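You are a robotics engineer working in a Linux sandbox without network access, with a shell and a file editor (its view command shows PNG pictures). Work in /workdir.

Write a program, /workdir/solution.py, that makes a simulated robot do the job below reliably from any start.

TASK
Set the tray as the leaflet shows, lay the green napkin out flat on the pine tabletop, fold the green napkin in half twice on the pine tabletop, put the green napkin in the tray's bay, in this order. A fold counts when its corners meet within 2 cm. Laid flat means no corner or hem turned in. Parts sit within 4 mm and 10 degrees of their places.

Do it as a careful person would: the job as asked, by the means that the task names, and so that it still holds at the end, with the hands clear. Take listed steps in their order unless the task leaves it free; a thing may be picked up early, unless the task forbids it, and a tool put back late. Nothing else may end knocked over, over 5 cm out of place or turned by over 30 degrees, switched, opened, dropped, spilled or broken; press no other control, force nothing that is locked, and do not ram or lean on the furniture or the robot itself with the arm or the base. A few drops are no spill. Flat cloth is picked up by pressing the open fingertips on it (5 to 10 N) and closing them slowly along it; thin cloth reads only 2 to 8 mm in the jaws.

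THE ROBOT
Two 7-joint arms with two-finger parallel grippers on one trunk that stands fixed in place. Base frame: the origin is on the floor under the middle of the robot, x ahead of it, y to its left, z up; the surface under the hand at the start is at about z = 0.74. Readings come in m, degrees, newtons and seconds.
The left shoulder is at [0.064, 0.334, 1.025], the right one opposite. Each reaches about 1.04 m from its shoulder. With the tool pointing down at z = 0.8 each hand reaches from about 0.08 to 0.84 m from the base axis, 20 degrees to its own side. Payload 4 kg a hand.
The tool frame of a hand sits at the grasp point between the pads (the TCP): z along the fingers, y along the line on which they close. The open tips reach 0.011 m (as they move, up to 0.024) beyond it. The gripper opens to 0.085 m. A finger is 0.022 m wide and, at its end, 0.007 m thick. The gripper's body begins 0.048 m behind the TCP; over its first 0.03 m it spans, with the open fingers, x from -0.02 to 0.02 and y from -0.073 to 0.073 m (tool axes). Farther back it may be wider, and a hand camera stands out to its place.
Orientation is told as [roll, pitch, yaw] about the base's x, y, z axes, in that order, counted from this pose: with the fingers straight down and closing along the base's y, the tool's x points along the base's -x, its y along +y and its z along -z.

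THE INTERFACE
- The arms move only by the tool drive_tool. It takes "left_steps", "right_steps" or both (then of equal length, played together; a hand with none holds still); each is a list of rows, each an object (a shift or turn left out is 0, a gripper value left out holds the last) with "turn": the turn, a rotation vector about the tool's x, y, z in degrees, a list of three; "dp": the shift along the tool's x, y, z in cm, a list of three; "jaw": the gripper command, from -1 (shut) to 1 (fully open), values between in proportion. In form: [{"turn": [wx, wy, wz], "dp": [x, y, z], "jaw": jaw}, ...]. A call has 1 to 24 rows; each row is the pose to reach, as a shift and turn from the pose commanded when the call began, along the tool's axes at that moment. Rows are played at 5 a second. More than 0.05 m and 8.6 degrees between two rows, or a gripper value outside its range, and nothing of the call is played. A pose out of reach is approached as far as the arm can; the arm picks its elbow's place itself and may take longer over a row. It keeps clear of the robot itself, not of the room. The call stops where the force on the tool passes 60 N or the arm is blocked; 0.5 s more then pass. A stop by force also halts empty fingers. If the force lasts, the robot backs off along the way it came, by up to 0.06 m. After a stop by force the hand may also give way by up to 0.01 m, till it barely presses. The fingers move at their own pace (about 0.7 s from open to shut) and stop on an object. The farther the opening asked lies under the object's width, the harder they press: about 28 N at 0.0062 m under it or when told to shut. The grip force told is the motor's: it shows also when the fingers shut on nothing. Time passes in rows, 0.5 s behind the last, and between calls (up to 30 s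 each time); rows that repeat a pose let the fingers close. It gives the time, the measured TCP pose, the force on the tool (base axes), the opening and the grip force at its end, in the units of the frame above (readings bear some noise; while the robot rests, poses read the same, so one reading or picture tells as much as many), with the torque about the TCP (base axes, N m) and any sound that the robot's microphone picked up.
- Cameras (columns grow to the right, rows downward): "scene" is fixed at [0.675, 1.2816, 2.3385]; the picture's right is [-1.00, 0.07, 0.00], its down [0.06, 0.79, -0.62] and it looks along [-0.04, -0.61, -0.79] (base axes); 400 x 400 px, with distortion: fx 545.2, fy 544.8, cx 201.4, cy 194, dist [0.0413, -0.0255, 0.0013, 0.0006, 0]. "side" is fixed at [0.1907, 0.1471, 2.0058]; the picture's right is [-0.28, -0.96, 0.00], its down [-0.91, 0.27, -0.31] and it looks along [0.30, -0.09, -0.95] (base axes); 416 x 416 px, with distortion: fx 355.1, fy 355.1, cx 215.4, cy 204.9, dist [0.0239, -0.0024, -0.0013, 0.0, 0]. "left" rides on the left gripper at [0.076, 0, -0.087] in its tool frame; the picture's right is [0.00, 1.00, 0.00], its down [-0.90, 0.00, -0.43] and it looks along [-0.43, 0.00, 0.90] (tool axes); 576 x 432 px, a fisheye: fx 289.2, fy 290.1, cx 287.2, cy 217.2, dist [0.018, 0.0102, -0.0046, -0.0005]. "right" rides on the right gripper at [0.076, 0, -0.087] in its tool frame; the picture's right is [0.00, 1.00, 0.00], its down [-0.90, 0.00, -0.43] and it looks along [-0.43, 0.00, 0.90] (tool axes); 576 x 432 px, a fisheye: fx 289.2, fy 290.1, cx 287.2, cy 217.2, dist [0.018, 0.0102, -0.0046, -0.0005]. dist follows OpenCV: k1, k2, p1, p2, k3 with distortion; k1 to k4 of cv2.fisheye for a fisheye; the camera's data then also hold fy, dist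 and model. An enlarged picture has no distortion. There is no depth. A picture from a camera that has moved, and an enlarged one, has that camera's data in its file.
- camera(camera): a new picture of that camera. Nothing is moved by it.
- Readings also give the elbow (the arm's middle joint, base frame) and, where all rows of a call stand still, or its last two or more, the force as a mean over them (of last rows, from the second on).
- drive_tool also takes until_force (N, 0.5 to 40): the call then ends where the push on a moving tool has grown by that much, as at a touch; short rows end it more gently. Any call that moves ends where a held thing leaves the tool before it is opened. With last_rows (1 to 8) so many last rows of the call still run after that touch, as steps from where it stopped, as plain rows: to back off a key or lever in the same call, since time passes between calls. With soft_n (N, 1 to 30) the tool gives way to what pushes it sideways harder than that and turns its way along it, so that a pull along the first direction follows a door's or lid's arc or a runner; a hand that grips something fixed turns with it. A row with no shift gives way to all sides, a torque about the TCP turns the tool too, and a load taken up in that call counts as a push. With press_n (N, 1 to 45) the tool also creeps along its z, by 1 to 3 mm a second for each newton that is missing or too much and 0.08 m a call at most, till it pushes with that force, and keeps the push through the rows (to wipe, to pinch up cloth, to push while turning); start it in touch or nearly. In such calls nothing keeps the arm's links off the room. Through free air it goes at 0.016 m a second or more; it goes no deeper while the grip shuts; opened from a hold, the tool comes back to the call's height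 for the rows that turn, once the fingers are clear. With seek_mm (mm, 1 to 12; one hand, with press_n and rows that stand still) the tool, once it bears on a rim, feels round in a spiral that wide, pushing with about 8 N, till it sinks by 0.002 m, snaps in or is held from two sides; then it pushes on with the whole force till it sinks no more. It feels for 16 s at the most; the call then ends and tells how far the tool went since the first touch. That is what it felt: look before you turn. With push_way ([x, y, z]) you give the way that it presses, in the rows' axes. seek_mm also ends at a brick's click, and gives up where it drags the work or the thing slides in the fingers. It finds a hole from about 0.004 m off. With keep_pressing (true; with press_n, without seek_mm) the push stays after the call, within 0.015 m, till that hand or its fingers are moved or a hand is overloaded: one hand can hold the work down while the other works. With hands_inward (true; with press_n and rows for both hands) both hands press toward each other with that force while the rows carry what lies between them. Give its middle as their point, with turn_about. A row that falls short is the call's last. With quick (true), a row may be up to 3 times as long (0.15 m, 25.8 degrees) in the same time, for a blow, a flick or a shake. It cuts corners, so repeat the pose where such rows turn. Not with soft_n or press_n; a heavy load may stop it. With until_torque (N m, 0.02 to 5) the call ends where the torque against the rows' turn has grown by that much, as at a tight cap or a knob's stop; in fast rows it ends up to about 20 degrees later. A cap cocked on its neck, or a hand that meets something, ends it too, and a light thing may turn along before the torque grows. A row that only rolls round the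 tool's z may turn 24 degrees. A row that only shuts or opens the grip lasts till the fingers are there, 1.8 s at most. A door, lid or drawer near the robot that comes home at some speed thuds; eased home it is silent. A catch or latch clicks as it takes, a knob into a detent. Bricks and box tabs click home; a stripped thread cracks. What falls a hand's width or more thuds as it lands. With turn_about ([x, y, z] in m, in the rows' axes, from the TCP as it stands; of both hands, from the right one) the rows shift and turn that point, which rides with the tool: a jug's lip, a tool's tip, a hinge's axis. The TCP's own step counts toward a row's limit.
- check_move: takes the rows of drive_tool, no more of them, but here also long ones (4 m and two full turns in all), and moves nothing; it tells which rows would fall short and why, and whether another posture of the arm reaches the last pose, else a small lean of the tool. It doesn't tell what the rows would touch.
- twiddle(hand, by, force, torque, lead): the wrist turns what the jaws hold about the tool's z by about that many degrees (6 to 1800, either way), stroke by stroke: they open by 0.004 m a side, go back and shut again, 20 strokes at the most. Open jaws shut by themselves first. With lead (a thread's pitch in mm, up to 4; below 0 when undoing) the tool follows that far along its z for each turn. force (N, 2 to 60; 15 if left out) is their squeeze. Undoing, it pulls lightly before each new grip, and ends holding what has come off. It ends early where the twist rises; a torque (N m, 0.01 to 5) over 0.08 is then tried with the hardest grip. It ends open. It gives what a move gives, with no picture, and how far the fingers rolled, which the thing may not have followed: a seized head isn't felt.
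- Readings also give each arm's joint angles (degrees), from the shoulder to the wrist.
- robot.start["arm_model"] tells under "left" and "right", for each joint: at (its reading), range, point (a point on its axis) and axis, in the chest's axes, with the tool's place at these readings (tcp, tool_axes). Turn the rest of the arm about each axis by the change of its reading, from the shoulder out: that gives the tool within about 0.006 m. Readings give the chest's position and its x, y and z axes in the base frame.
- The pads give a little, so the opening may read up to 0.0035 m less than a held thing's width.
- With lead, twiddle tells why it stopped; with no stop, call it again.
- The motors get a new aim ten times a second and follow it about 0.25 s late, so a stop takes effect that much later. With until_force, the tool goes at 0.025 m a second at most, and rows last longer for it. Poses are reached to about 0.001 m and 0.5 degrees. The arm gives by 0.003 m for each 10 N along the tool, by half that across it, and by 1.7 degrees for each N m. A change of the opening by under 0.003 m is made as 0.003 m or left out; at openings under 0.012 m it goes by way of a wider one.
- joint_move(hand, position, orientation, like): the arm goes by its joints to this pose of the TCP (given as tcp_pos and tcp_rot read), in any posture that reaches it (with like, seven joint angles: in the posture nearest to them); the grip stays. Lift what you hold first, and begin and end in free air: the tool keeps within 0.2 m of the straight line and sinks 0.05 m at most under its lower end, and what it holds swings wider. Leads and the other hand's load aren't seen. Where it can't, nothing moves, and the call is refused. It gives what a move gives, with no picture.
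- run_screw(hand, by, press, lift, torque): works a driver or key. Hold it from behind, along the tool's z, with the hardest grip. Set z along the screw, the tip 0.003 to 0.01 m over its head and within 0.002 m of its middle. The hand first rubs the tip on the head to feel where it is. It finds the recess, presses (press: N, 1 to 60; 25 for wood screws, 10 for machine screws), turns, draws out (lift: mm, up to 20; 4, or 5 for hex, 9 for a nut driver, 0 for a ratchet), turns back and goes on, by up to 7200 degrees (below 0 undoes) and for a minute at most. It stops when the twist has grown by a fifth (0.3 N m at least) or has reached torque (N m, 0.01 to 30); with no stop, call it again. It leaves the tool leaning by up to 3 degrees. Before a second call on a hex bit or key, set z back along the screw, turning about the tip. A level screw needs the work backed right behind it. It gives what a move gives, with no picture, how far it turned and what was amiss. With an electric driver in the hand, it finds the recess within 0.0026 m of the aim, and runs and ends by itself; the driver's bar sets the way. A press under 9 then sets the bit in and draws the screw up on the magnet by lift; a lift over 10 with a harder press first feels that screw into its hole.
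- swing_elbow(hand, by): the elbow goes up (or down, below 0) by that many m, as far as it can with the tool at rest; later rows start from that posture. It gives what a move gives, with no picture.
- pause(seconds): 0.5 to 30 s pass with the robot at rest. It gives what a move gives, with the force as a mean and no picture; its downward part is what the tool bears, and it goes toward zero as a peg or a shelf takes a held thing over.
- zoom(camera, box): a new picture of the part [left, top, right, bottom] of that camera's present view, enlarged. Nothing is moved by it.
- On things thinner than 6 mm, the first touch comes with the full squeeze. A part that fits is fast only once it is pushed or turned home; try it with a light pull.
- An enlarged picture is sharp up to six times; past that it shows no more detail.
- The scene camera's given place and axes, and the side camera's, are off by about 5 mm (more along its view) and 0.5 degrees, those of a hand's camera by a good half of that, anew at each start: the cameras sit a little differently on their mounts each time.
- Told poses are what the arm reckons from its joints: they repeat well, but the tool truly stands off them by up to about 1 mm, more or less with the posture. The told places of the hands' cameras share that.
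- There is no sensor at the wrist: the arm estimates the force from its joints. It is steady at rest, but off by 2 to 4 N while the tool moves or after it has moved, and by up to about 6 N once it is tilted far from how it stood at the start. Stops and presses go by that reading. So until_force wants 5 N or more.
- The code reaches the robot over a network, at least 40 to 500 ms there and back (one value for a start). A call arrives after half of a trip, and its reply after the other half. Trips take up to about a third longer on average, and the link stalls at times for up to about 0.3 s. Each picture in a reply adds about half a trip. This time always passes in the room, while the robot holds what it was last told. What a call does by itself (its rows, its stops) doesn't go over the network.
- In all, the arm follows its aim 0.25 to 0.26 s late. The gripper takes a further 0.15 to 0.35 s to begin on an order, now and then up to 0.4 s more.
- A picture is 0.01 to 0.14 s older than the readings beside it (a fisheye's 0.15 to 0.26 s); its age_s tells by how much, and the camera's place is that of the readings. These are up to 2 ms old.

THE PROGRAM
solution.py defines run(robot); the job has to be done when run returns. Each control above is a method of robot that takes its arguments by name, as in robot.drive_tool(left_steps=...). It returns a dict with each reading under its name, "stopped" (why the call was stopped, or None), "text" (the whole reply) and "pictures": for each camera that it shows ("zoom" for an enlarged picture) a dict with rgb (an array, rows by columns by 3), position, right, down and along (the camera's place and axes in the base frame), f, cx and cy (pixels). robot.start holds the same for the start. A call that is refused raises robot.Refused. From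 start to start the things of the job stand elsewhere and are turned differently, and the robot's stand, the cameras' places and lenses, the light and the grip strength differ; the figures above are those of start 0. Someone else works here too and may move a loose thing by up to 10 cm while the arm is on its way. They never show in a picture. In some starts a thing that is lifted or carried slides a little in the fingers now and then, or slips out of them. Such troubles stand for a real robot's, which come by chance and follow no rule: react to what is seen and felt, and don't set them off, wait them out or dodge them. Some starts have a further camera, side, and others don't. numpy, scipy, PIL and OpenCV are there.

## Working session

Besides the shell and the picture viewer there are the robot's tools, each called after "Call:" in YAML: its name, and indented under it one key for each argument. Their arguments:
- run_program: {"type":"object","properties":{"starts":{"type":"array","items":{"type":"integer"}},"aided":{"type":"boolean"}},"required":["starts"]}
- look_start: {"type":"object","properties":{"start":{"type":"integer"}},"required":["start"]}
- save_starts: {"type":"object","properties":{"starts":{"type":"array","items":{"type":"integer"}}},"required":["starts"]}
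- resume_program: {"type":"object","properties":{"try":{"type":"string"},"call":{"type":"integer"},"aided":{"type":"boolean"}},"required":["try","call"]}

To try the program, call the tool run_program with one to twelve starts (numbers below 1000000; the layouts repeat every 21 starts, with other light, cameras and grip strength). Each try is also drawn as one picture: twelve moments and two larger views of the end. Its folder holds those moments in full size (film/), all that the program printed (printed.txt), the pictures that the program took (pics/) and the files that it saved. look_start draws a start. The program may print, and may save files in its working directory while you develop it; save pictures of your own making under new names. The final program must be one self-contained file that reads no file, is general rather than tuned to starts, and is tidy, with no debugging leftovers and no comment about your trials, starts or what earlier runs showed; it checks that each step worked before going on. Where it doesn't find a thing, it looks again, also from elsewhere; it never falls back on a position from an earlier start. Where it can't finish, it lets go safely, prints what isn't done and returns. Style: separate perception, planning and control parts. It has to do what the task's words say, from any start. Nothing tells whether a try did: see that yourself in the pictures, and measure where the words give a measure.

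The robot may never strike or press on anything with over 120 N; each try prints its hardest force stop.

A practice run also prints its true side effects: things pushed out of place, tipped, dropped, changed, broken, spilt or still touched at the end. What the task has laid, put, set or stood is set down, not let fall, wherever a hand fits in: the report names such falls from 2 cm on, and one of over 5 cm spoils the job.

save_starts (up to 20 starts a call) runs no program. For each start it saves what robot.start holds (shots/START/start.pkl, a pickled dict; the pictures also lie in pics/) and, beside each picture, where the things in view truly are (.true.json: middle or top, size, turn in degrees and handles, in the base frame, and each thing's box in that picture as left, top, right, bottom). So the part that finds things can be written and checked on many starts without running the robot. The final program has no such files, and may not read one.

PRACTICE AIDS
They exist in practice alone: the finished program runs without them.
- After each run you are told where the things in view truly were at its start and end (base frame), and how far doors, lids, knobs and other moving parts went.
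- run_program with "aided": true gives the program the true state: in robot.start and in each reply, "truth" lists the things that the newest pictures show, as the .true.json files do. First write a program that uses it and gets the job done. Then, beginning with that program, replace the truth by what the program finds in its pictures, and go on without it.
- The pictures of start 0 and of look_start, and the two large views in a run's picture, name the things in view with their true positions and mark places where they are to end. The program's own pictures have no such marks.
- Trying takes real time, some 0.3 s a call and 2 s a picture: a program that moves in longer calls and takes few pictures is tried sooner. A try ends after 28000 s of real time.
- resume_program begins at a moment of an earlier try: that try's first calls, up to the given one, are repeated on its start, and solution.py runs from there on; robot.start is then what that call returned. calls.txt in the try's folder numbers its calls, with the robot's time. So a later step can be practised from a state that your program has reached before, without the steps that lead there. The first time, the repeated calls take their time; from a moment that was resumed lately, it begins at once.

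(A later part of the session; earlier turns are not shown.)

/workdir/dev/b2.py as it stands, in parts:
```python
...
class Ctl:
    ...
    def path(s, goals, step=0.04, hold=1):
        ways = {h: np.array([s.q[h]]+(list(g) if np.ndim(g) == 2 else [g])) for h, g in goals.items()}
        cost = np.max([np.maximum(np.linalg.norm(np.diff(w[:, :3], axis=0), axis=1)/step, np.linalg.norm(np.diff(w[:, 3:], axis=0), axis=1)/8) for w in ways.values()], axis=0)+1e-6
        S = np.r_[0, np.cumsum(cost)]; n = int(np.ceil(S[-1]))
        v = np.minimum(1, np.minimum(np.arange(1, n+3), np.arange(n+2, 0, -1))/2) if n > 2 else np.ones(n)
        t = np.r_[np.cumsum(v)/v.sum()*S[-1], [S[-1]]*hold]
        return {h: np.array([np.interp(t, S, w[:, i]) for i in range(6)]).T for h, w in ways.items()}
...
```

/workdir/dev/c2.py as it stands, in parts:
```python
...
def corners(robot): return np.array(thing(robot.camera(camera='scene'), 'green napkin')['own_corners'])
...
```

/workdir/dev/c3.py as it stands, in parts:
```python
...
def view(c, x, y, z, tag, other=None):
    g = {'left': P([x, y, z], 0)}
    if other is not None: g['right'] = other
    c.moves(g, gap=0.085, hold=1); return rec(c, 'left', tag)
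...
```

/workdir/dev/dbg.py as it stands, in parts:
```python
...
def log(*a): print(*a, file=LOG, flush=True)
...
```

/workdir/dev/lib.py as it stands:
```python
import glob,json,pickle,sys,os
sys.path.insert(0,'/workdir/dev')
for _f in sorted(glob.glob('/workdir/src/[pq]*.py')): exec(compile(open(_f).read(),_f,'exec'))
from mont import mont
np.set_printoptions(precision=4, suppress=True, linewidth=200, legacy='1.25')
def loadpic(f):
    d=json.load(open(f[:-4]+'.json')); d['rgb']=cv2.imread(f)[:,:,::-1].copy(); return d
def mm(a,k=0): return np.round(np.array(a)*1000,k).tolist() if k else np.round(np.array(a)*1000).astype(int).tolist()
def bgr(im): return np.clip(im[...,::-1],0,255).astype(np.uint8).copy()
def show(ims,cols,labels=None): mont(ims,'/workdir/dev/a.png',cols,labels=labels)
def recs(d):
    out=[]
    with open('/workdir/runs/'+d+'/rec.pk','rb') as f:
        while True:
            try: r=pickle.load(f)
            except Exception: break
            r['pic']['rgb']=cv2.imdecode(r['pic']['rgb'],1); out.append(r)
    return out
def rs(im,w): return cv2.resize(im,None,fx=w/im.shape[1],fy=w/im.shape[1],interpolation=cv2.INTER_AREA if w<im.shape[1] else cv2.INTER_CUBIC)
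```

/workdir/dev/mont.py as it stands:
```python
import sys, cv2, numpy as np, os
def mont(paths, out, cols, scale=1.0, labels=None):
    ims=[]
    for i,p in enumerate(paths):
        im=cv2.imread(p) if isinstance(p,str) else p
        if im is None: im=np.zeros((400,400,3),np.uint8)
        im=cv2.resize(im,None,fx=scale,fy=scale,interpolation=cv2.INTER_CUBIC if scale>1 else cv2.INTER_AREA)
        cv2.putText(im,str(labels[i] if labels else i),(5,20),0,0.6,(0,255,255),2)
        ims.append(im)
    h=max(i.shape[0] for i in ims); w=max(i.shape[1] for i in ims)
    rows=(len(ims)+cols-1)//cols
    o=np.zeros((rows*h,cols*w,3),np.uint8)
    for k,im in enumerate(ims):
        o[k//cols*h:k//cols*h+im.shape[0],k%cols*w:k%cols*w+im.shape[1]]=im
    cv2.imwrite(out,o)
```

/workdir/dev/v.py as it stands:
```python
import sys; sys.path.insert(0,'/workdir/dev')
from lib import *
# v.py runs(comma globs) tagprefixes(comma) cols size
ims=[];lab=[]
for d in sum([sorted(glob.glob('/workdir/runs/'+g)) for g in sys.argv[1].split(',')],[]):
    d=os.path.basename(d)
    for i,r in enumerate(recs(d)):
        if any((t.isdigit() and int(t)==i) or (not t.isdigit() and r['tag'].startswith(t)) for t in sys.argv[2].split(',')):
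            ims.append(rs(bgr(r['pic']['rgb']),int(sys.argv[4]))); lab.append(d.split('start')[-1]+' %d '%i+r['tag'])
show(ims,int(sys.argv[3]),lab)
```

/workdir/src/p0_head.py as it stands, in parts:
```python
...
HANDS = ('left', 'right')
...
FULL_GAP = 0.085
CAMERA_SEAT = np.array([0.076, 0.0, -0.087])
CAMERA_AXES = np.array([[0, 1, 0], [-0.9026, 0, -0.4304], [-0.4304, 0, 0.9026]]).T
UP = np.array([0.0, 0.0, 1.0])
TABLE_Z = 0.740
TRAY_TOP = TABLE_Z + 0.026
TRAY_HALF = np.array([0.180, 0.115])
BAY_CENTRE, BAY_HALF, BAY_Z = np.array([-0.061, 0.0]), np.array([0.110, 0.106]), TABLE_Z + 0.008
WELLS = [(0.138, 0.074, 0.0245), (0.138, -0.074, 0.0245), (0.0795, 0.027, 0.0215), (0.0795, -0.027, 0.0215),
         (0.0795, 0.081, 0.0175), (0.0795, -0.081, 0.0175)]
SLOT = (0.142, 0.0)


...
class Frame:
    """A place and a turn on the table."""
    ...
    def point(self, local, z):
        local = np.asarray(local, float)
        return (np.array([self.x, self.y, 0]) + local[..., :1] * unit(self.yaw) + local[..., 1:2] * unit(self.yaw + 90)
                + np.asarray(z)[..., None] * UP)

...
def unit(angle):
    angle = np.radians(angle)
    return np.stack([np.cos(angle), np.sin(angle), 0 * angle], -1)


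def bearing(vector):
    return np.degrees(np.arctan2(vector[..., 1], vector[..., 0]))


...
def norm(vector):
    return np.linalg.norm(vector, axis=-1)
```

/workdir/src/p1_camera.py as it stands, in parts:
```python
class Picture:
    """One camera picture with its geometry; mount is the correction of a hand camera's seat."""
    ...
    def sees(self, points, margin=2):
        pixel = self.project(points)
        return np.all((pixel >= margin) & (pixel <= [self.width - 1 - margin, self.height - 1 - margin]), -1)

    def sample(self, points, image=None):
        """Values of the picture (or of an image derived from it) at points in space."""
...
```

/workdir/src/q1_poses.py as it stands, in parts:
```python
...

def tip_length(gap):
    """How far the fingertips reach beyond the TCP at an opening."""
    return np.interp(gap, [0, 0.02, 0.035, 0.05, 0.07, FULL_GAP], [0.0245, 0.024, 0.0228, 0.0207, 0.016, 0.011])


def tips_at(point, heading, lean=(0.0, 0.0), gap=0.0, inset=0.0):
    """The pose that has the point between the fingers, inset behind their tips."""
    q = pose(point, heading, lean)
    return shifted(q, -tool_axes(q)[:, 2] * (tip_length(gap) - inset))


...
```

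View /workdir/dev/a.png

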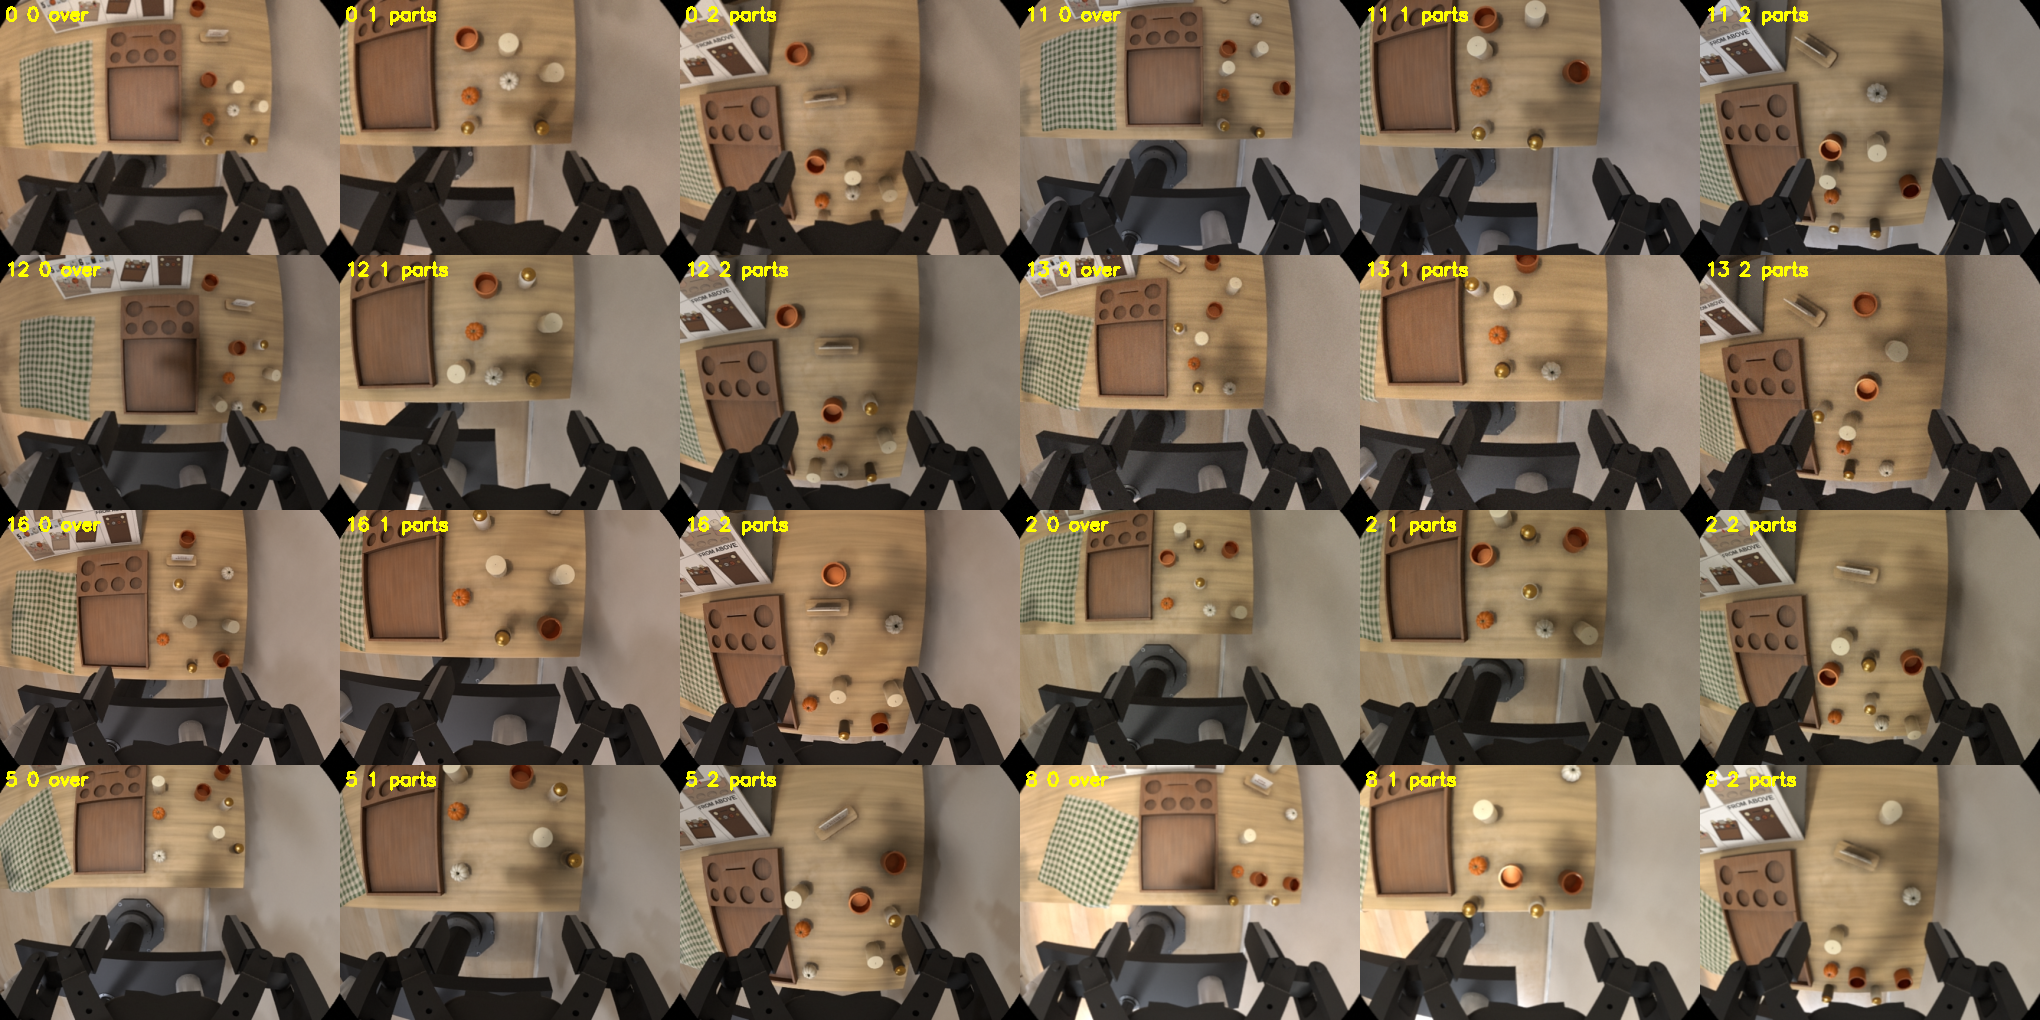

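```bash
cd /workdir && cat > dev/t1.py <<'EOF'
import sys; sys.path.insert(0,'/workdir/dev')
from lib import *
ims=[]
for s in (0,2,8,12):
    R=recs('027_start%d'%s); r=R[2]
    if s==0: print(r['truth'][0]); print({k:v for k,v in r['pic'].items() if k!='rgb'}); print([o['name'] for o in r['truth']])
    p=Picture(r['pic']); L=np.log(cv2.GaussianBlur(p.rgb,(0,0),0.8)+6)
    a=L[...,0]-L[...,1]; b=L[...,1]-L[...,2]
    a0=np.median(a[60:250,220:380]); b0=np.median(b[60:250,220:380]); print(s,a0,b0)
    g=lambda x,k: cv2.applyColorMap(np.clip(128+x*k,0,255).astype(np.uint8),cv2.COLORMAP_TURBO)
    ims+=[rs(x[0:400,20:460],660) for x in (bgr(p.rgb),g(a-a0,500),g(b-b0,350))]
show(ims,3)
EOF
python3 dev/t1.py
```

```text
{'name': 'copper cup', 'centre': [0.554, -0.364, 0.76], 'size': [0.046, 0.046, 0.04], 'yaw': -65.0, 'tilt': 0, 'foot_top_z': [0.74, 0.78]}
{'position': array([ 0.7241, -0.4307,  1.0999]), 'right': array([-0.0025, -0.9998,  0.0217]), 'down': array([-0.9644,  0.0082,  0.2647]), 'along': array([-0.2647, -0.0203, -0.9641]), 'f': 289.2, 'cx': 287.2, 'cy': 217.2, 'fy': 290.1, 'dist': array([ 0.018 ,  0.0102, -0.0046, -0.0005]), 'model': 'fisheye', 'age_s': 0.208}
['copper cup', 'copper cup', 'salt shaker', 'pepper shaker', 'mini white pumpkin', 'mini orange pumpkin', 'thanks card', 'votive candle', 'votive candle', 'green napkin', 'pine tabletop', "tray's bay", 'card block', 'guest tray']
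0 0.21398735 0.3171568
2 0.16205883 0.31869483
8 0.16711617 0.3068261
12 0.17738914 0.29719782
```

View /workdir/dev/a.png

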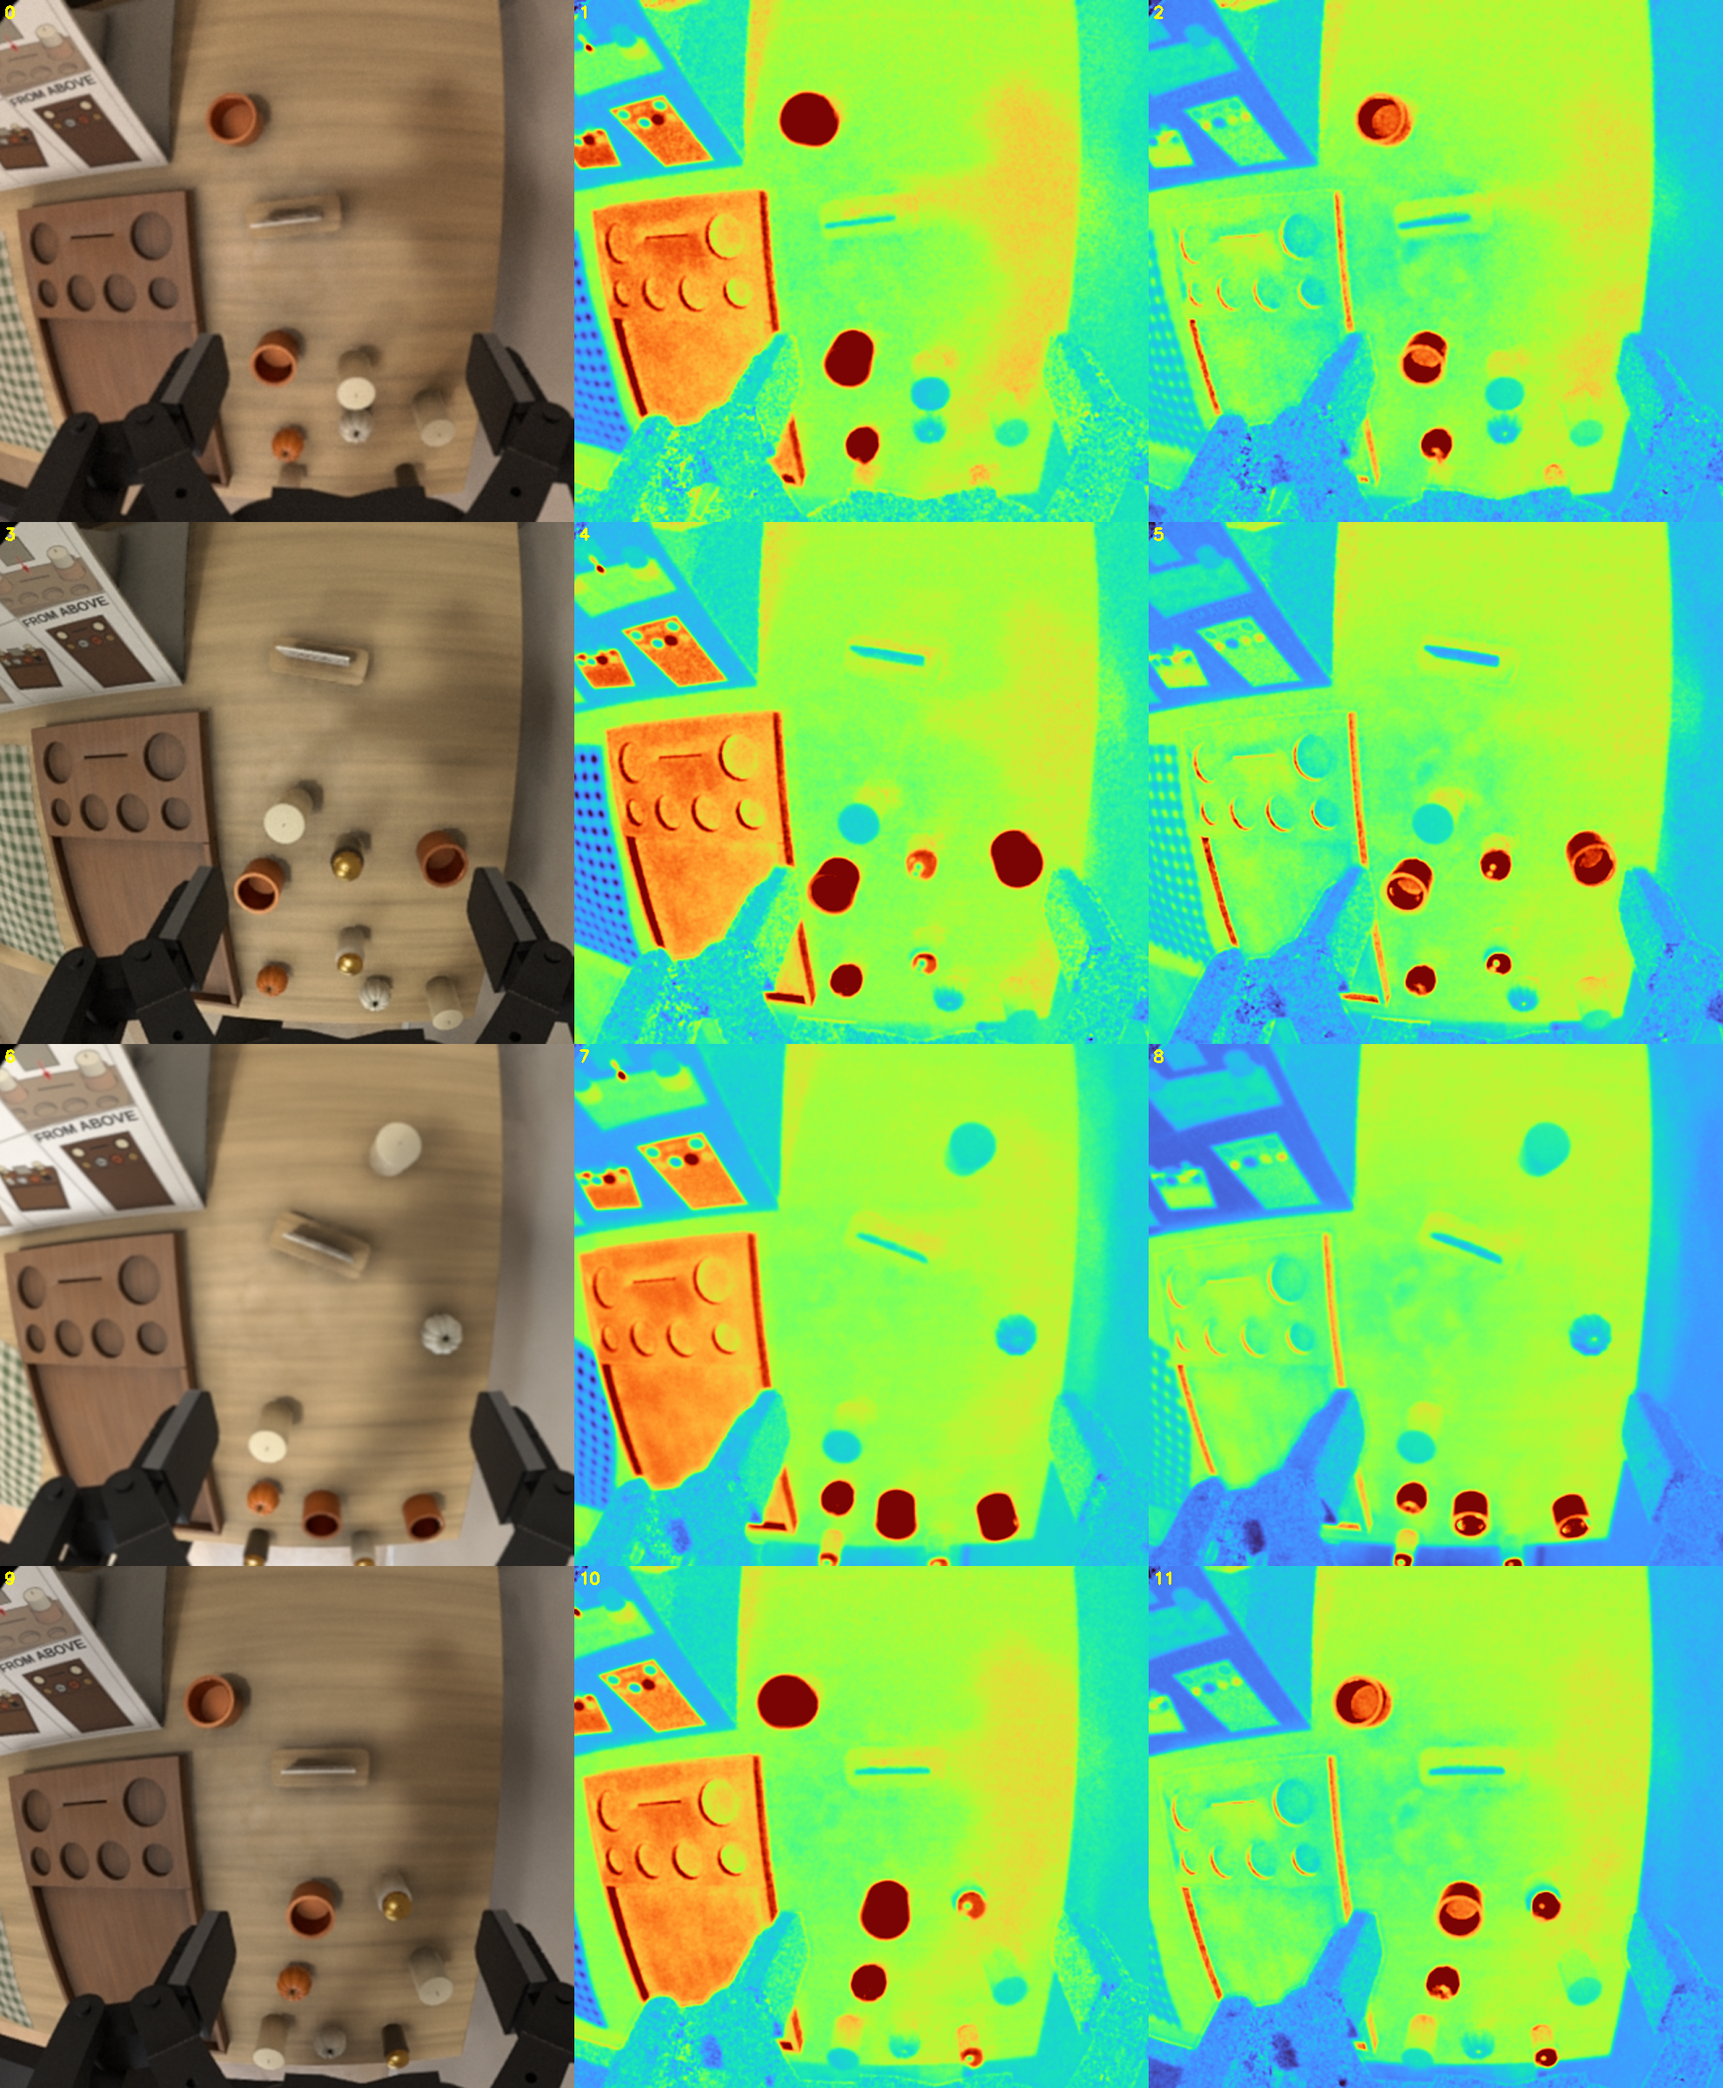

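```bash
cd /workdir && cat > dev/t2.py <<'EOF'
import sys; sys.path.insert(0,'/workdir/dev')
from lib import *
from collections import defaultdict
S=defaultdict(list)
top={'copper cup':(.04,.021),'votive candle':(.063,.015),'salt shaker':(.055,.011),'pepper shaker':(.055,.011),'mini white pumpkin':(.028,.016),'mini orange pumpkin':(.028,.016)}
for s in (0,2,5,8,11,12,13,16):
    R=recs('027_start%d'%s); tb=[]
    bay=[o for o in R[0]['truth'] if o['name']=="tray's bay"][0]['top']; tray=Frame(bay[0]+.061,bay[1],0)
    for r in R:
        if not (r['tag'] in('parts','over') or r['tag'].startswith('look')): continue
        p=Picture(r['pic']); L=np.log(cv2.GaussianBlur(p.rgb,(0,0),0.8)+6); T=np.dstack([L[...,0]-L[...,1],L[...,1]-L[...,2],L[...,1]])
        g=tray.point(np.stack(np.meshgrid(np.r_[-.2:.35:.004],np.r_[-.41:-.13:.004]),-1),.74); ok=p.sees(g)
        t0=np.median(p.sample(g,T)[ok],0); tb.append(t0)
        if r['tag']=='over':
            g=tray.point(np.stack(np.meshgrid(np.r_[-.15:.17:.004],np.r_[-.1:.1:.004]),-1),.755); S['tray'].append(np.median(p.sample(g,T)[p.sees(g)],0)-t0)
        for o in r['truth']:
            if o['name'] in top and o['foot_top_z'][0]<.745:
                h,rad=top[o['name']]; pts=np.array([[np.r_[o['centre'][:2],.74+h]+unit(a)*rad*k for a in np.r_[0:360:15]] for k in (.4,.6,.8,1)])
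                loc=(pts.mean((0,1))-p.position)
                if p.sees(pts).all() and norm(loc[:2])<0.5*abs(loc[2]): S[o['name']].append(np.median(p.sample(pts,T).reshape(-1,3),0)-t0)
    tb=np.array(tb); print(s,tb[:,0].round(2),tb[:,1].round(2),np.exp(tb[:,2]).round())
for k,v in S.items(): v=np.array(v); print(k,len(v),np.percentile(v,[0,50,100],axis=0).T.round(2).tolist())
EOF
python3 dev/t2.py
```

```text
0 [0.22 0.21 0.22 0.23 0.26 0.21 0.21 0.23 0.2  0.2  0.19 0.2 ] [0.34 0.32 0.33 0.32 0.36 0.31 0.3  0.32 0.31 0.3  0.3  0.3 ] [136. 137. 128. 121.  90. 139. 137. 121. 130. 140. 147. 149.]
2 [0.16 0.16 0.16 0.18 0.17 0.15 0.16 0.17 0.15 0.16 0.15 0.16] [0.33 0.33 0.33 0.33 0.32 0.3  0.32 0.33 0.3  0.32 0.31 0.32] [137. 126. 134. 118. 126. 154. 140. 116. 159. 133. 156. 129.]
5 [0.18 0.17 0.17 0.17 0.19 0.17 0.17 0.18 0.17 0.18 0.18 0.18] [0.29 0.28 0.28 0.27 0.29 0.28 0.27 0.28 0.27 0.28 0.28 0.29] [142. 134. 136. 119. 110. 135. 100.  98. 135. 107. 126. 140.]
8 [0.18 0.16 0.17 0.16 0.16 0.16 0.17 0.17 0.16 0.17 0.16 0.16] [0.32 0.31 0.31 0.29 0.3  0.31 0.31 0.31 0.3  0.3  0.29 0.29] [162. 172. 145. 161. 151. 144. 149. 130. 152. 149. 170. 184.]
11 [0.18 0.17 0.16 0.16 0.18 0.16 0.16 0.18] [0.28 0.26 0.27 0.26 0.27 0.26 0.26 0.26] [122. 124. 123. 126.  99. 127. 126.  83.]
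12 [0.2  0.17 0.18 0.18 0.22 0.16 0.16 0.18 0.15 0.16 0.18 0.16] [0.3  0.29 0.3  0.29 0.33 0.27 0.28 0.3  0.27 0.28 0.29 0.28] [110. 131. 116. 114.  82. 127. 125. 113. 135. 131. 119. 122.]
13 [0.21 0.21 0.21 0.22 0.21 0.21 0.2  0.22] [0.34 0.33 0.33 0.32 0.32 0.32 0.32 0.32] [133. 146. 130. 106. 109. 129. 138. 101.]
16 [0.24 0.23 0.23 0.23 0.23 0.23 0.23 0.23 0.23 0.24 0.22 0.22] [0.34 0.33 0.33 0.32 0.32 0.32 0.32 0.32 0.32 0.32 0.31 0.31] [129. 134. 135. 137. 107. 125. 144. 123. 127. 118. 119. 139.]
tray 8 [[0.06, 0.09, 0.12], [-0.1, -0.06, -0.03], [-0.36, -0.27, -0.24]]
copper cup 43 [[0.28, 0.39, 0.59], [0.17, 0.27, 0.48], [-1.46, -0.42, 0.17]]
salt shaker 19 [[0.09, 0.13, 0.18], [0.37, 0.47, 0.57], [-0.5, -0.3, -0.15]]
mini white pumpkin 19 [[-0.11, -0.1, -0.08], [-0.18, -0.16, -0.13], [-0.13, 0.21, 0.3]]
mini orange pumpkin 22 [[0.39, 0.41, 0.44], [0.39, 0.46, 0.59], [-0.69, -0.31, -0.18]]
votive candle 41 [[-0.14, -0.09, -0.05], [-0.14, -0.11, -0.06], [-0.05, 0.33, 0.47]]
pepper shaker 19 [[0.07, 0.13, 0.18], [0.35, 0.48, 0.56], [-0.51, -0.36, -0.16]]
```

```bash
cd /workdir
cat > src/p1_camera.py <<'EOF'


# ======================================================================================================
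# Perception
# ======================================================================================================
# Things are told from the table by their tint, the logarithms of red over green and of green over blue,
# which neither the wood's grain nor shadows change much. Tints are counted from the table's own.

@dataclass
class Camera:
    """What has been learnt of a hand camera: its seat's error (shift, turn) and the table's tint in it."""
    mount: np.ndarray
    table_tint: np.ndarray = None


class Picture:
    """One picture of a hand camera, with the hand's opening as it was taken."""

    def __init__(self, data, camera, gap):
        self.camera = camera
        self.height, self.width = data['rgb'].shape[:2]
        self.focal = np.array([data['f'], data.get('fy', data['f'])])
        self.centre = np.array([data['cx'], data['cy']])
        self.lens = np.array(data['dist']) if data.get('model') == 'fisheye' else None
        self.told_position = np.array(data['position'])
        self.told_axes = Rot.from_matrix(np.c_[data['right'], data['down'], data['along']])
        self.clear = self._clear_of_hand(gap)
        logs = np.log(cv2.GaussianBlur(np.asarray(data['rgb'], np.float32), (0, 0), 0.8) + 6)
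        self.shade = logs.mean(-1)
        self.tint = logs[..., :2] - logs[..., 1:]
        if camera.table_tint is None:
            camera.table_tint = self._commonest_tint()
        self.tint -= camera.table_tint

    @property
    def position(self):
        return self.told_position + self.told_axes.apply(self.camera.mount[:3])

    @property
    def axes(self):
        return (self.told_axes * Rot.from_rotvec(self.camera.mount[3:])).as_matrix()

    def project(self, points):
        local = (np.asarray(points, float) - self.position) @ self.axes
        flat, depth = local[..., :2], local[..., 2:]
        if self.lens is None:
            return np.clip(flat / np.maximum(depth, 1e-4), -9, 9) * self.focal + self.centre
        radius = norm(flat)[..., None] + 1e-12
        angle = np.minimum(np.arctan2(radius, depth), 1.5)
        return flat / radius * angle * np.polyval(np.r_[self.lens[3::-1], 1], angle ** 2) * self.focal + self.centre

    def sample(self, image, points, border=cv2.BORDER_REPLICATE):
        """Values of an image of this picture's size at points in space."""
        pixels = self.project(points).astype(np.float32)
        grid = pixels.reshape(-1, pixels.shape[-2], 2)
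        values = cv2.remap(image, grid[..., 0], grid[..., 1], cv2.INTER_LINEAR, borderMode=border)
        return values.reshape(pixels.shape[:-1] + image.shape[2:])

    def sees(self, points):
        return self.sample(self.clear, points, cv2.BORDER_CONSTANT) > 0.99

    def tinged(self, direction):
        """How far each pixel's tint lies from the table's along a direction, 1 being the direction's own tint."""
        return self.tint @ np.float32(direction / np.dot(direction, direction))

    def _clear_of_hand(self, gap):
        clear = np.ones((self.height, self.width), np.float32)
        if self.lens is not None:
            rows, columns = np.indices(clear.shape)
            clear[np.hypot(columns - self.centre[0], rows - self.centre[1]) > 1.07 * self.focal[0]] = 0
        for piece in hand_pieces(gap):
            pixels = self.project(self.told_position + self.told_axes.apply((piece - CAMERA_SEAT) @ CAMERA_AXES))
            cv2.fillConvexPoly(clear, cv2.convexHull(pixels.astype(np.int32)), 0)
        return clear

    def _commonest_tint(self):
        below = Frame(*self.position[:2], 0).point(grid((-0.25, 0.25), (-0.35, 0.35), 0.004), TABLE_Z)
        tints = self.sample(self.tint, below)[self.sees(below)]
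        counts, *edges = np.histogram2d(*tints.T, bins=50, range=[(0.0, 0.5), (0.15, 0.65)])
        peak = [edge[index] for edge, index in zip(edges, argmax(ndimage.gaussian_filter(counts, 1)))]
        return np.median(tints[norm(tints - peak) < 0.05], axis=0)


@dataclass(frozen=True, eq=False)
class Contour:
    """Points on an edge, with the way across it in which an image falls by about 1."""
    picture: Picture
    image: np.ndarray
    points: np.ndarray
    across: np.ndarray

    def trace(self, reach):
        """How far across the edge truly lies at each point, how much the image falls there, and whether it is in view."""
        pixel = np.median(norm(self.points - self.picture.position)) / self.picture.focal[0]
        blur = max(reach / 7, pixel)
        steps = np.linspace(-1, 1, 49) * (reach + 2 * blur)
        along = np.cross(self.across, direction(self.points - self.picture.position))
        lines = self.points[:, None] + self.across[:, None] * steps[:, None]
        profile = sum(self.picture.sample(self.image, lines + side * blur * along[:, None]) for side in (-1.5, 0, 1.5)) / 3
        sigma = blur / (steps[1] - steps[0])
        fall = -3 * sigma * ndimage.gaussian_filter1d(profile, sigma, order=1, mode='nearest')
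        peaks = (fall[:, 1:-1] >= fall[:, :-2]) & (fall[:, 1:-1] > fall[:, 2:])
        best = 1 + np.argmax(peaks * fall[:, 1:-1] * np.exp(-(steps[1:-1] / reach) ** 2), axis=1)
        before, peak, after = (fall[np.arange(len(best)), best + k] for k in (-1, 0, 1))
        fine = np.clip((after - before) / np.maximum(2 * (2 * peak - before - after), 1e-9), -1, 1)
        offset = steps[best] + fine * (steps[1] - steps[0])
        seen = self.picture.sees(self.points[:, None] + self.across[:, None] * np.r_[-3, 3][:, None] * pixel).all(1)
        return offset, np.where(abs(offset) < reach, peak, 0), seen


def contour_round(picture, image, corners, spacing, falls_outward=True):
    """The contour along a convex polygon in space."""
    sides = np.roll(corners, -1, axis=0) - corners
    normals = np.cross(sides, direction(corners + sides / 2 - picture.position))
    ends = np.cumsum(norm(normals))
    stations = np.arange(spacing / 2, ends[-1], spacing)
    side = np.searchsorted(ends, stations)
    points = corners[side] + sides[side] * (1 - (ends[side] - stations) / norm(normals[side]))[:, None]
    across = direction(normals[side])
    outward = np.sum(across * (points - corners.mean(0))) > 0
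    return Contour(picture, image, points, across if outward == falls_outward else -across)


def silhouette(picture, image, points, spacing):
    """The contour round a convex body."""
    local = (points - picture.position) @ picture.axes
    hull = cv2.convexHull(np.float32(local[:, :2] / np.maximum(local[:, 2:], 0.01)), returnPoints=False)
    return contour_round(picture, image, points[hull[:, 0]], spacing)


def fit_body(contours_of, origin, axes, freedom, reaches, camera=None, tolerance=0.0008):
    """Shifts and turns a body until its contours lie on the edges in the pictures.

    freedom tells how far it may be off along and about its own axes. With a camera, that camera's seat is
    corrected too. Returns the body's place and the share of its contours that found an edge.
    """
    freedom = np.r_[freedom[:3], np.radians(freedom[3:]), [0.005] * 3, [0.01] * 3] * np.repeat([1, camera is not None], 6)
    free = freedom > 0
    drift = np.r_[np.zeros(6), camera.mount if camera else np.zeros(6)]
    support = 0.0
    for reach in reaches:
        rows, traces = [], []
        for contour in contours_of(origin, axes):
            picture, points, across = contour.picture, contour.points, contour.across
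            traces.append(contour.trace(reach))
            rows.append(np.c_[across @ axes, np.cross(points - origin, across) @ axes, -across @ picture.axes,
                              np.cross(across, points - picture.position) @ picture.axes])
        offsets, falls, seen = (np.concatenate(column) for column in zip(*traces))
        if seen.sum() < 12:
            return origin, axes, 0.0
        slopes, offsets, falls = np.vstack(rows)[seen][:, free], offsets[seen], falls[seen]
        step = np.zeros(12)
        for scale in np.geomspace(reach, max(reach / 5, 0.0003), 6):
            weights = np.clip(falls * 2, 0, 1) / (1 + ((offsets - slopes @ step[free]) / scale) ** 2) ** 2 / 0.001 ** 2
            step[free] = np.linalg.solve(slopes.T * weights @ slopes + np.diag(freedom[free] ** -2),
                                         slopes.T * weights @ offsets - drift[free] / freedom[free] ** 2)
        drift += step
        origin, axes = origin + axes @ step[:3], axes @ Rot.from_rotvec(step[3:6]).as_matrix()
        if camera:
            camera.mount = drift[6:].copy()
        support = np.mean((falls > 0.25) & (abs(offsets - slopes @ step[free]) < tolerance))
    return origin, axes, support
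EOF
cat > src/p2_tray.py <<'EOF'


def tray_contours(picture, origin, axes):
    height = TRAY_TOP - TABLE_Z
    rims = [ring(radius, height) + [x, y, 0] for x, y, radius in WELLS]
    rims += [box(SLOT_HALF, [height]) + [*SLOT, 0], box(BAY_HALF, [height]) + [*BAY_CENTRE, 0]]
    outline = silhouette(picture, picture.tint[..., 0] / 0.12, origin + box(TRAY_HALF, [0, height]) @ axes.T, 0.004)
    shade = picture.shade / 0.2
    return [outline] + [contour_round(picture, shade, origin + rim @ axes.T, 0.003, False) for rim in rims]


def fit_tray(pictures, tray, reach, camera=None, movable=True):
    """The tray's place near a guess, and how well the pictures bear it out."""
    origin, axes, support = fit_body(
        lambda *place: [contour for picture in pictures for contour in tray_contours(picture, *place)],
        tray.point((0, 0), TABLE_Z), yaw_axes(tray.yaw), np.array([0.02, 0.02, 0, 0, 0, 5]) * movable,
        np.r_[np.geomspace(reach, 0.002, 5), 0.0015, 0.0015], camera)
    return Frame(*origin[:2], bearing(axes[:, 0])), support


def find_tray(picture):
    """The tray anywhere in a picture, or None."""
    cell, best, most = 0.004, None, 0.4
    inner = np.round(2 * TRAY_HALF / cell).astype(int)
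    walnut = np.clip(picture.tinged(WALNUT_TINT), 0, 1)
    for yaw in np.r_[-40:41:4]:
        cells = Frame(*picture.position[:2], yaw).point(grid((-0.5, 0.5), (-0.6, 0.6), cell), TRAY_TOP)
        votes = (2 * picture.sample(walnut, cells) - 1) * picture.sees(cells)
        inside, around = (ndimage.uniform_filter(votes, size, mode='constant') * size.prod() for size in (inner, inner + 8))
        score = (2 * inside - around) / inner.prod()
        if score.max() > most:
            best, most = Frame(*cells[argmax(score)][:2], yaw), score.max()
    return best and fit_tray([picture], best, 0.015)[0]
EOF
python3 - <<'EOF'
s=open('/workdir/src/p0_head.py').read()
s=s.replace("SLOT = (0.142, 0.0)\n","SLOT, SLOT_HALF = (0.142, 0.0), (0.0015, 0.030)\nWALNUT_TINT = np.array([0.12, -0.05])\n")
s+='''

def direction(vector):
    return vector / norm(vector)[..., None]


def yaw_axes(yaw):
    return Rot.from_euler('z', yaw, degrees=True).as_matrix()


def argmax(array):
    return np.unravel_index(np.argmax(array), array.shape)


def grid(xs, ys, cell):
    return np.stack(np.meshgrid(np.arange(*xs, cell), np.arange(*ys, cell), indexing='ij'), -1)


def ring(radius, z, count=48):
    return unit(np.linspace(0, 360, count, endpoint=False)) * radius + z * UP


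def box(half, levels):
    return np.array([(x * half[0], y * half[1], z) for z in levels for x, y in ((1, 1), (-1, 1), (-1, -1), (1, -1))])


def tip_length(gap):
    """How far the fingertips reach beyond the TCP at an opening."""
    return np.interp(gap, [0, 0.02, 0.035, 0.05, 0.07, FULL_GAP], [0.0245, 0.024, 0.0228, 0.0207, 0.016, 0.011])


def hand_pieces(gap):
    """Convex pieces that make up the fingers and the palm at an opening, as points in the hand's own axes."""
    def section(back, side):
        thick = np.interp(back, [0, 0.015, 0.0375, 0.051, 0.085], [0.007, 0.009, 0.016, 0.032, 0.067 - gap / 2])
        wide = np.interp(back, [0.025, 0.035, 0.055], [0.011, 0.014, 0.020])
        inner = np.interp(back, [0.045, 0.07], [gap / 2, 0.005])
        return [(x, side * y, tip_length(gap) - back) for x in (-wide, 0, wide) for y in np.linspace(inner, gap / 2 + thick, 3)]

    fingers = [np.array(section(back, side) + section(back + 0.0085, side)) for back in np.r_[0:0.08:0.0085] for side in (-1, 1)]
    return fingers + [ring(0.038, -0.075, 12), np.vstack([box((0.02, y), [-0.048, -0.075]) for y in (0.01, 0.03)])]
'''
open('/workdir/src/p0_head.py','w').write(s)
s=open('/workdir/src/q1_poses.py').read()
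a=s.index('def tip_length'); b=s.index('def tips_at'); s='\n\n'+s[:a]+s[b:]
open('/workdir/src/q1_poses.py','w').write(s)
EOF
cat >> dev/lib.py <<'EOF'
def pic(r,cams):
    p=Picture(r['pic'],cams[r['cam']],r['st'][r['cam']+'_finger_gap']); p.rgb=r['pic']['rgb']; return p
def newcams(): return {h:Camera(np.zeros(6)) for h in HANDS}
def draw(p,contours=(),reach=0.002,k=1,mask=True):
    im=bgr(p.rgb)
    if mask: im[p.clear==0]=im[p.clear==0]*[1,1,0.6]+[40,0,0]
    im=cv2.resize(im,None,fx=k,fy=k,interpolation=cv2.INTER_CUBIC)
    for c in contours:
        o,f,s=c.trace(reach)
        for u,oo,ff,ss in zip(p.project(c.points),o,f,s):
            if ss: cv2.circle(im,tuple(np.round(((u+.5)*k-.5)*8).astype(int).tolist()),8,(0,255,0) if ff>.25 and abs(oo)<.0008 else (0,0,255),-1,cv2.LINE_AA,3)
    return im
def ttray(r):
    for o in r['truth']:
        if o['name']=="tray's bay": return Frame(o['top'][0]+.061,o['top'][1],0)
EOF
cat > dev/t3.py <<'EOF'
import sys,time; sys.path.insert(0,'/workdir/dev')
from lib import *
ims=[]
for s in (0,2,5,8,11,12,13,16):
    R=recs('027_start%d'%s); C=newcams(); t=time.time(); p=pic(R[0],C); T=ttray(R[0]); f=find_tray(p); t1=time.time()-t
    ps=[pic(r,C) for r in R if r['tag']=='cal']; g,sup=fit_tray(ps,f,0.008,C['right']); t2=time.time()-t
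    each=[fit_tray([q],g,0.003) for q in ps+[p]]
    C['left'].table_tint=None; pl=[pic(r,C) for r in R if r['tag']=='call']; _,sl=fit_tray(pl,g,0.010,C['left'],False)
    print(s,C['right'].table_tint,C['left'].table_tint,'coarse',mm([f.x-T.x,f.y-T.y]),round(f.yaw,1),'fine',mm([g.x-T.x,g.y-T.y],1),round(g.yaw,2),round(sup,2),mm(C['right'].mount,1),'L',round(sl,2),mm(C['left'].mount,1),'t',round(t1,1),round(t2,1))
    print('    ',[(mm([e.x-g.x,e.y-g.y],1),round(e.yaw,2),round(su,2)) for e,su in each])
    if s==12: ims=[draw(q,tray_contours(q,g.point((0,0),TABLE_Z),yaw_axes(g.yaw))) for q in [p]+ps+pl]
show(ims,3)
EOF
python3 dev/t3.py
```

```text
0 [0.2166 0.3294] [0.2032 0.2997] coarse [-3, 1] 0.0 fine [-2.2, -1.1] -0.29 0.74 [0.1, 4.2, -8.9, 4.7, 5.2, 7.3] L 0.52 [-5.2, 13.7, 2.0, 38.9, 6.8, 20.3] t 0.9 1.5
     [([0.1, 0.0], -0.23, 0.66), ([-0.0, -0.1], -0.33, 0.8), ([-0.1, 0.1], -0.34, 0.83), ([0.2, -1.0], -0.18, 0.56)]
2 [0.0834 0.1448] [0.1565 0.3326] coarse [-6, -1] 0.1 fine [-1.4, 2.2] -0.48 0.78 [0.7, -0.0, -6.2, 1.2, -3.2, 4.8] L 0.62 [-3.8, -2.8, -3.4, -13.7, 11.7, 11.3] t 0.9 1.4
     [([0.1, 0.0], -0.45, 0.7), ([-0.0, -0.0], -0.52, 0.78), ([-0.1, 0.1], -0.52, 0.89), ([1.6, 0.2], -0.64, 0.56)]
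5 [0.1656 0.2654] [0.1521 0.2796] coarse [2, 4] -0.4 fine [-2.2, -2.2] -0.17 0.77 [3.4, 4.9, -2.0, 2.0, 4.2, -0.5] L 0.6 [1.8, 7.4, 2.4, 18.4, 1.7, 2.9] t 0.8 1.5
     [([0.0, -0.0], -0.14, 0.71), ([-0.0, 0.1], -0.24, 0.8), ([0.0, 0.1], -0.19, 0.86), ([1.7, 1.5], -0.25, 0.62)]
8 [0.1814 0.3117] [0.3067 0.3291] coarse [-2, 2] -0.1 fine [-1.9, -1.3] -0.09 0.68 [1.3, 0.5, 0.2, 3.8, 5.3, 1.1] L 0.64 [0.3, 6.7, 4.0, 21.4, -1.7, 0.7] t 0.8 1.4
     [([-0.0, 0.0], -0.1, 0.57), ([0.0, -0.2], -0.05, 0.73), ([-0.0, 0.1], -0.12, 0.81), ([1.2, -0.5], -0.03, 0.59)]
11 [0.1747 0.276 ] [0.3452 0.3026] coarse [4, -2] 0.2 fine [1.3, 0.7] 0.04 0.73 [-3.0, -1.4, 5.3, -1.2, 2.1, 2.1] L 0.68 [0.1, -2.4, 0.2, -6.6, -1.0, -7.8] t 0.9 1.5
     [([0.1, 0.0], 0.07, 0.65), ([-0.1, -0.2], 0.02, 0.78), ([0.0, 0.2], -0.07, 0.82), ([1.0, -0.3], 0.03, 0.68)]
12 [0.1926 0.2922] [0.1754 0.2945] coarse [-1, -1] -0.1 fine [0.7, -0.8] -0.21 0.71 [-3.3, -0.6, -6.9, -0.7, 4.2, 7.5] L 0.65 [1.9, -0.8, -0.3, 9.4, -10.5, 2.1] t 0.9 1.5
     [([0.2, 0.0], -0.21, 0.65), ([-0.1, -0.5], -0.12, 0.74), ([-0.0, 0.1], -0.2, 0.83), ([0.2, -0.5], -0.2, 0.61)]
13 [0.2106 0.3299] [0.3426 0.3173] coarse [3, 2] 0.1 fine [-0.7, 1.3] -0.13 0.71 [-2.1, 0.3, 0.2, -2.9, 4.2, 4.0] L 0.68 [0.3, -1.2, 1.1, -0.7, 3.6, -0.3] t 0.8 1.4
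     [([0.1, -0.0], -0.08, 0.67), ([-0.0, -0.0], -0.12, 0.77), ([-0.0, 0.1], -0.19, 0.8), ([1.8, 0.4], -0.18, 0.63)]
16 [0.2368 0.3317] [0.3112 0.3246] coarse [0, -4] 0.0 fine [0.4, -2.1] -0.32 0.75 [0.6, -1.6, -5.5, -5.5, -0.9, 4.6] L 0.53 [7.0, -0.3, 5.8, 12.8, -9.8, -2.6] t 0.8 1.4
     [([0.2, -0.0], -0.27, 0.67), ([-0.1, -0.2], -0.32, 0.78), ([-0.0, 0.1], -0.35, 0.82), ([0.1, 0.4], -0.46, 0.62)]
```

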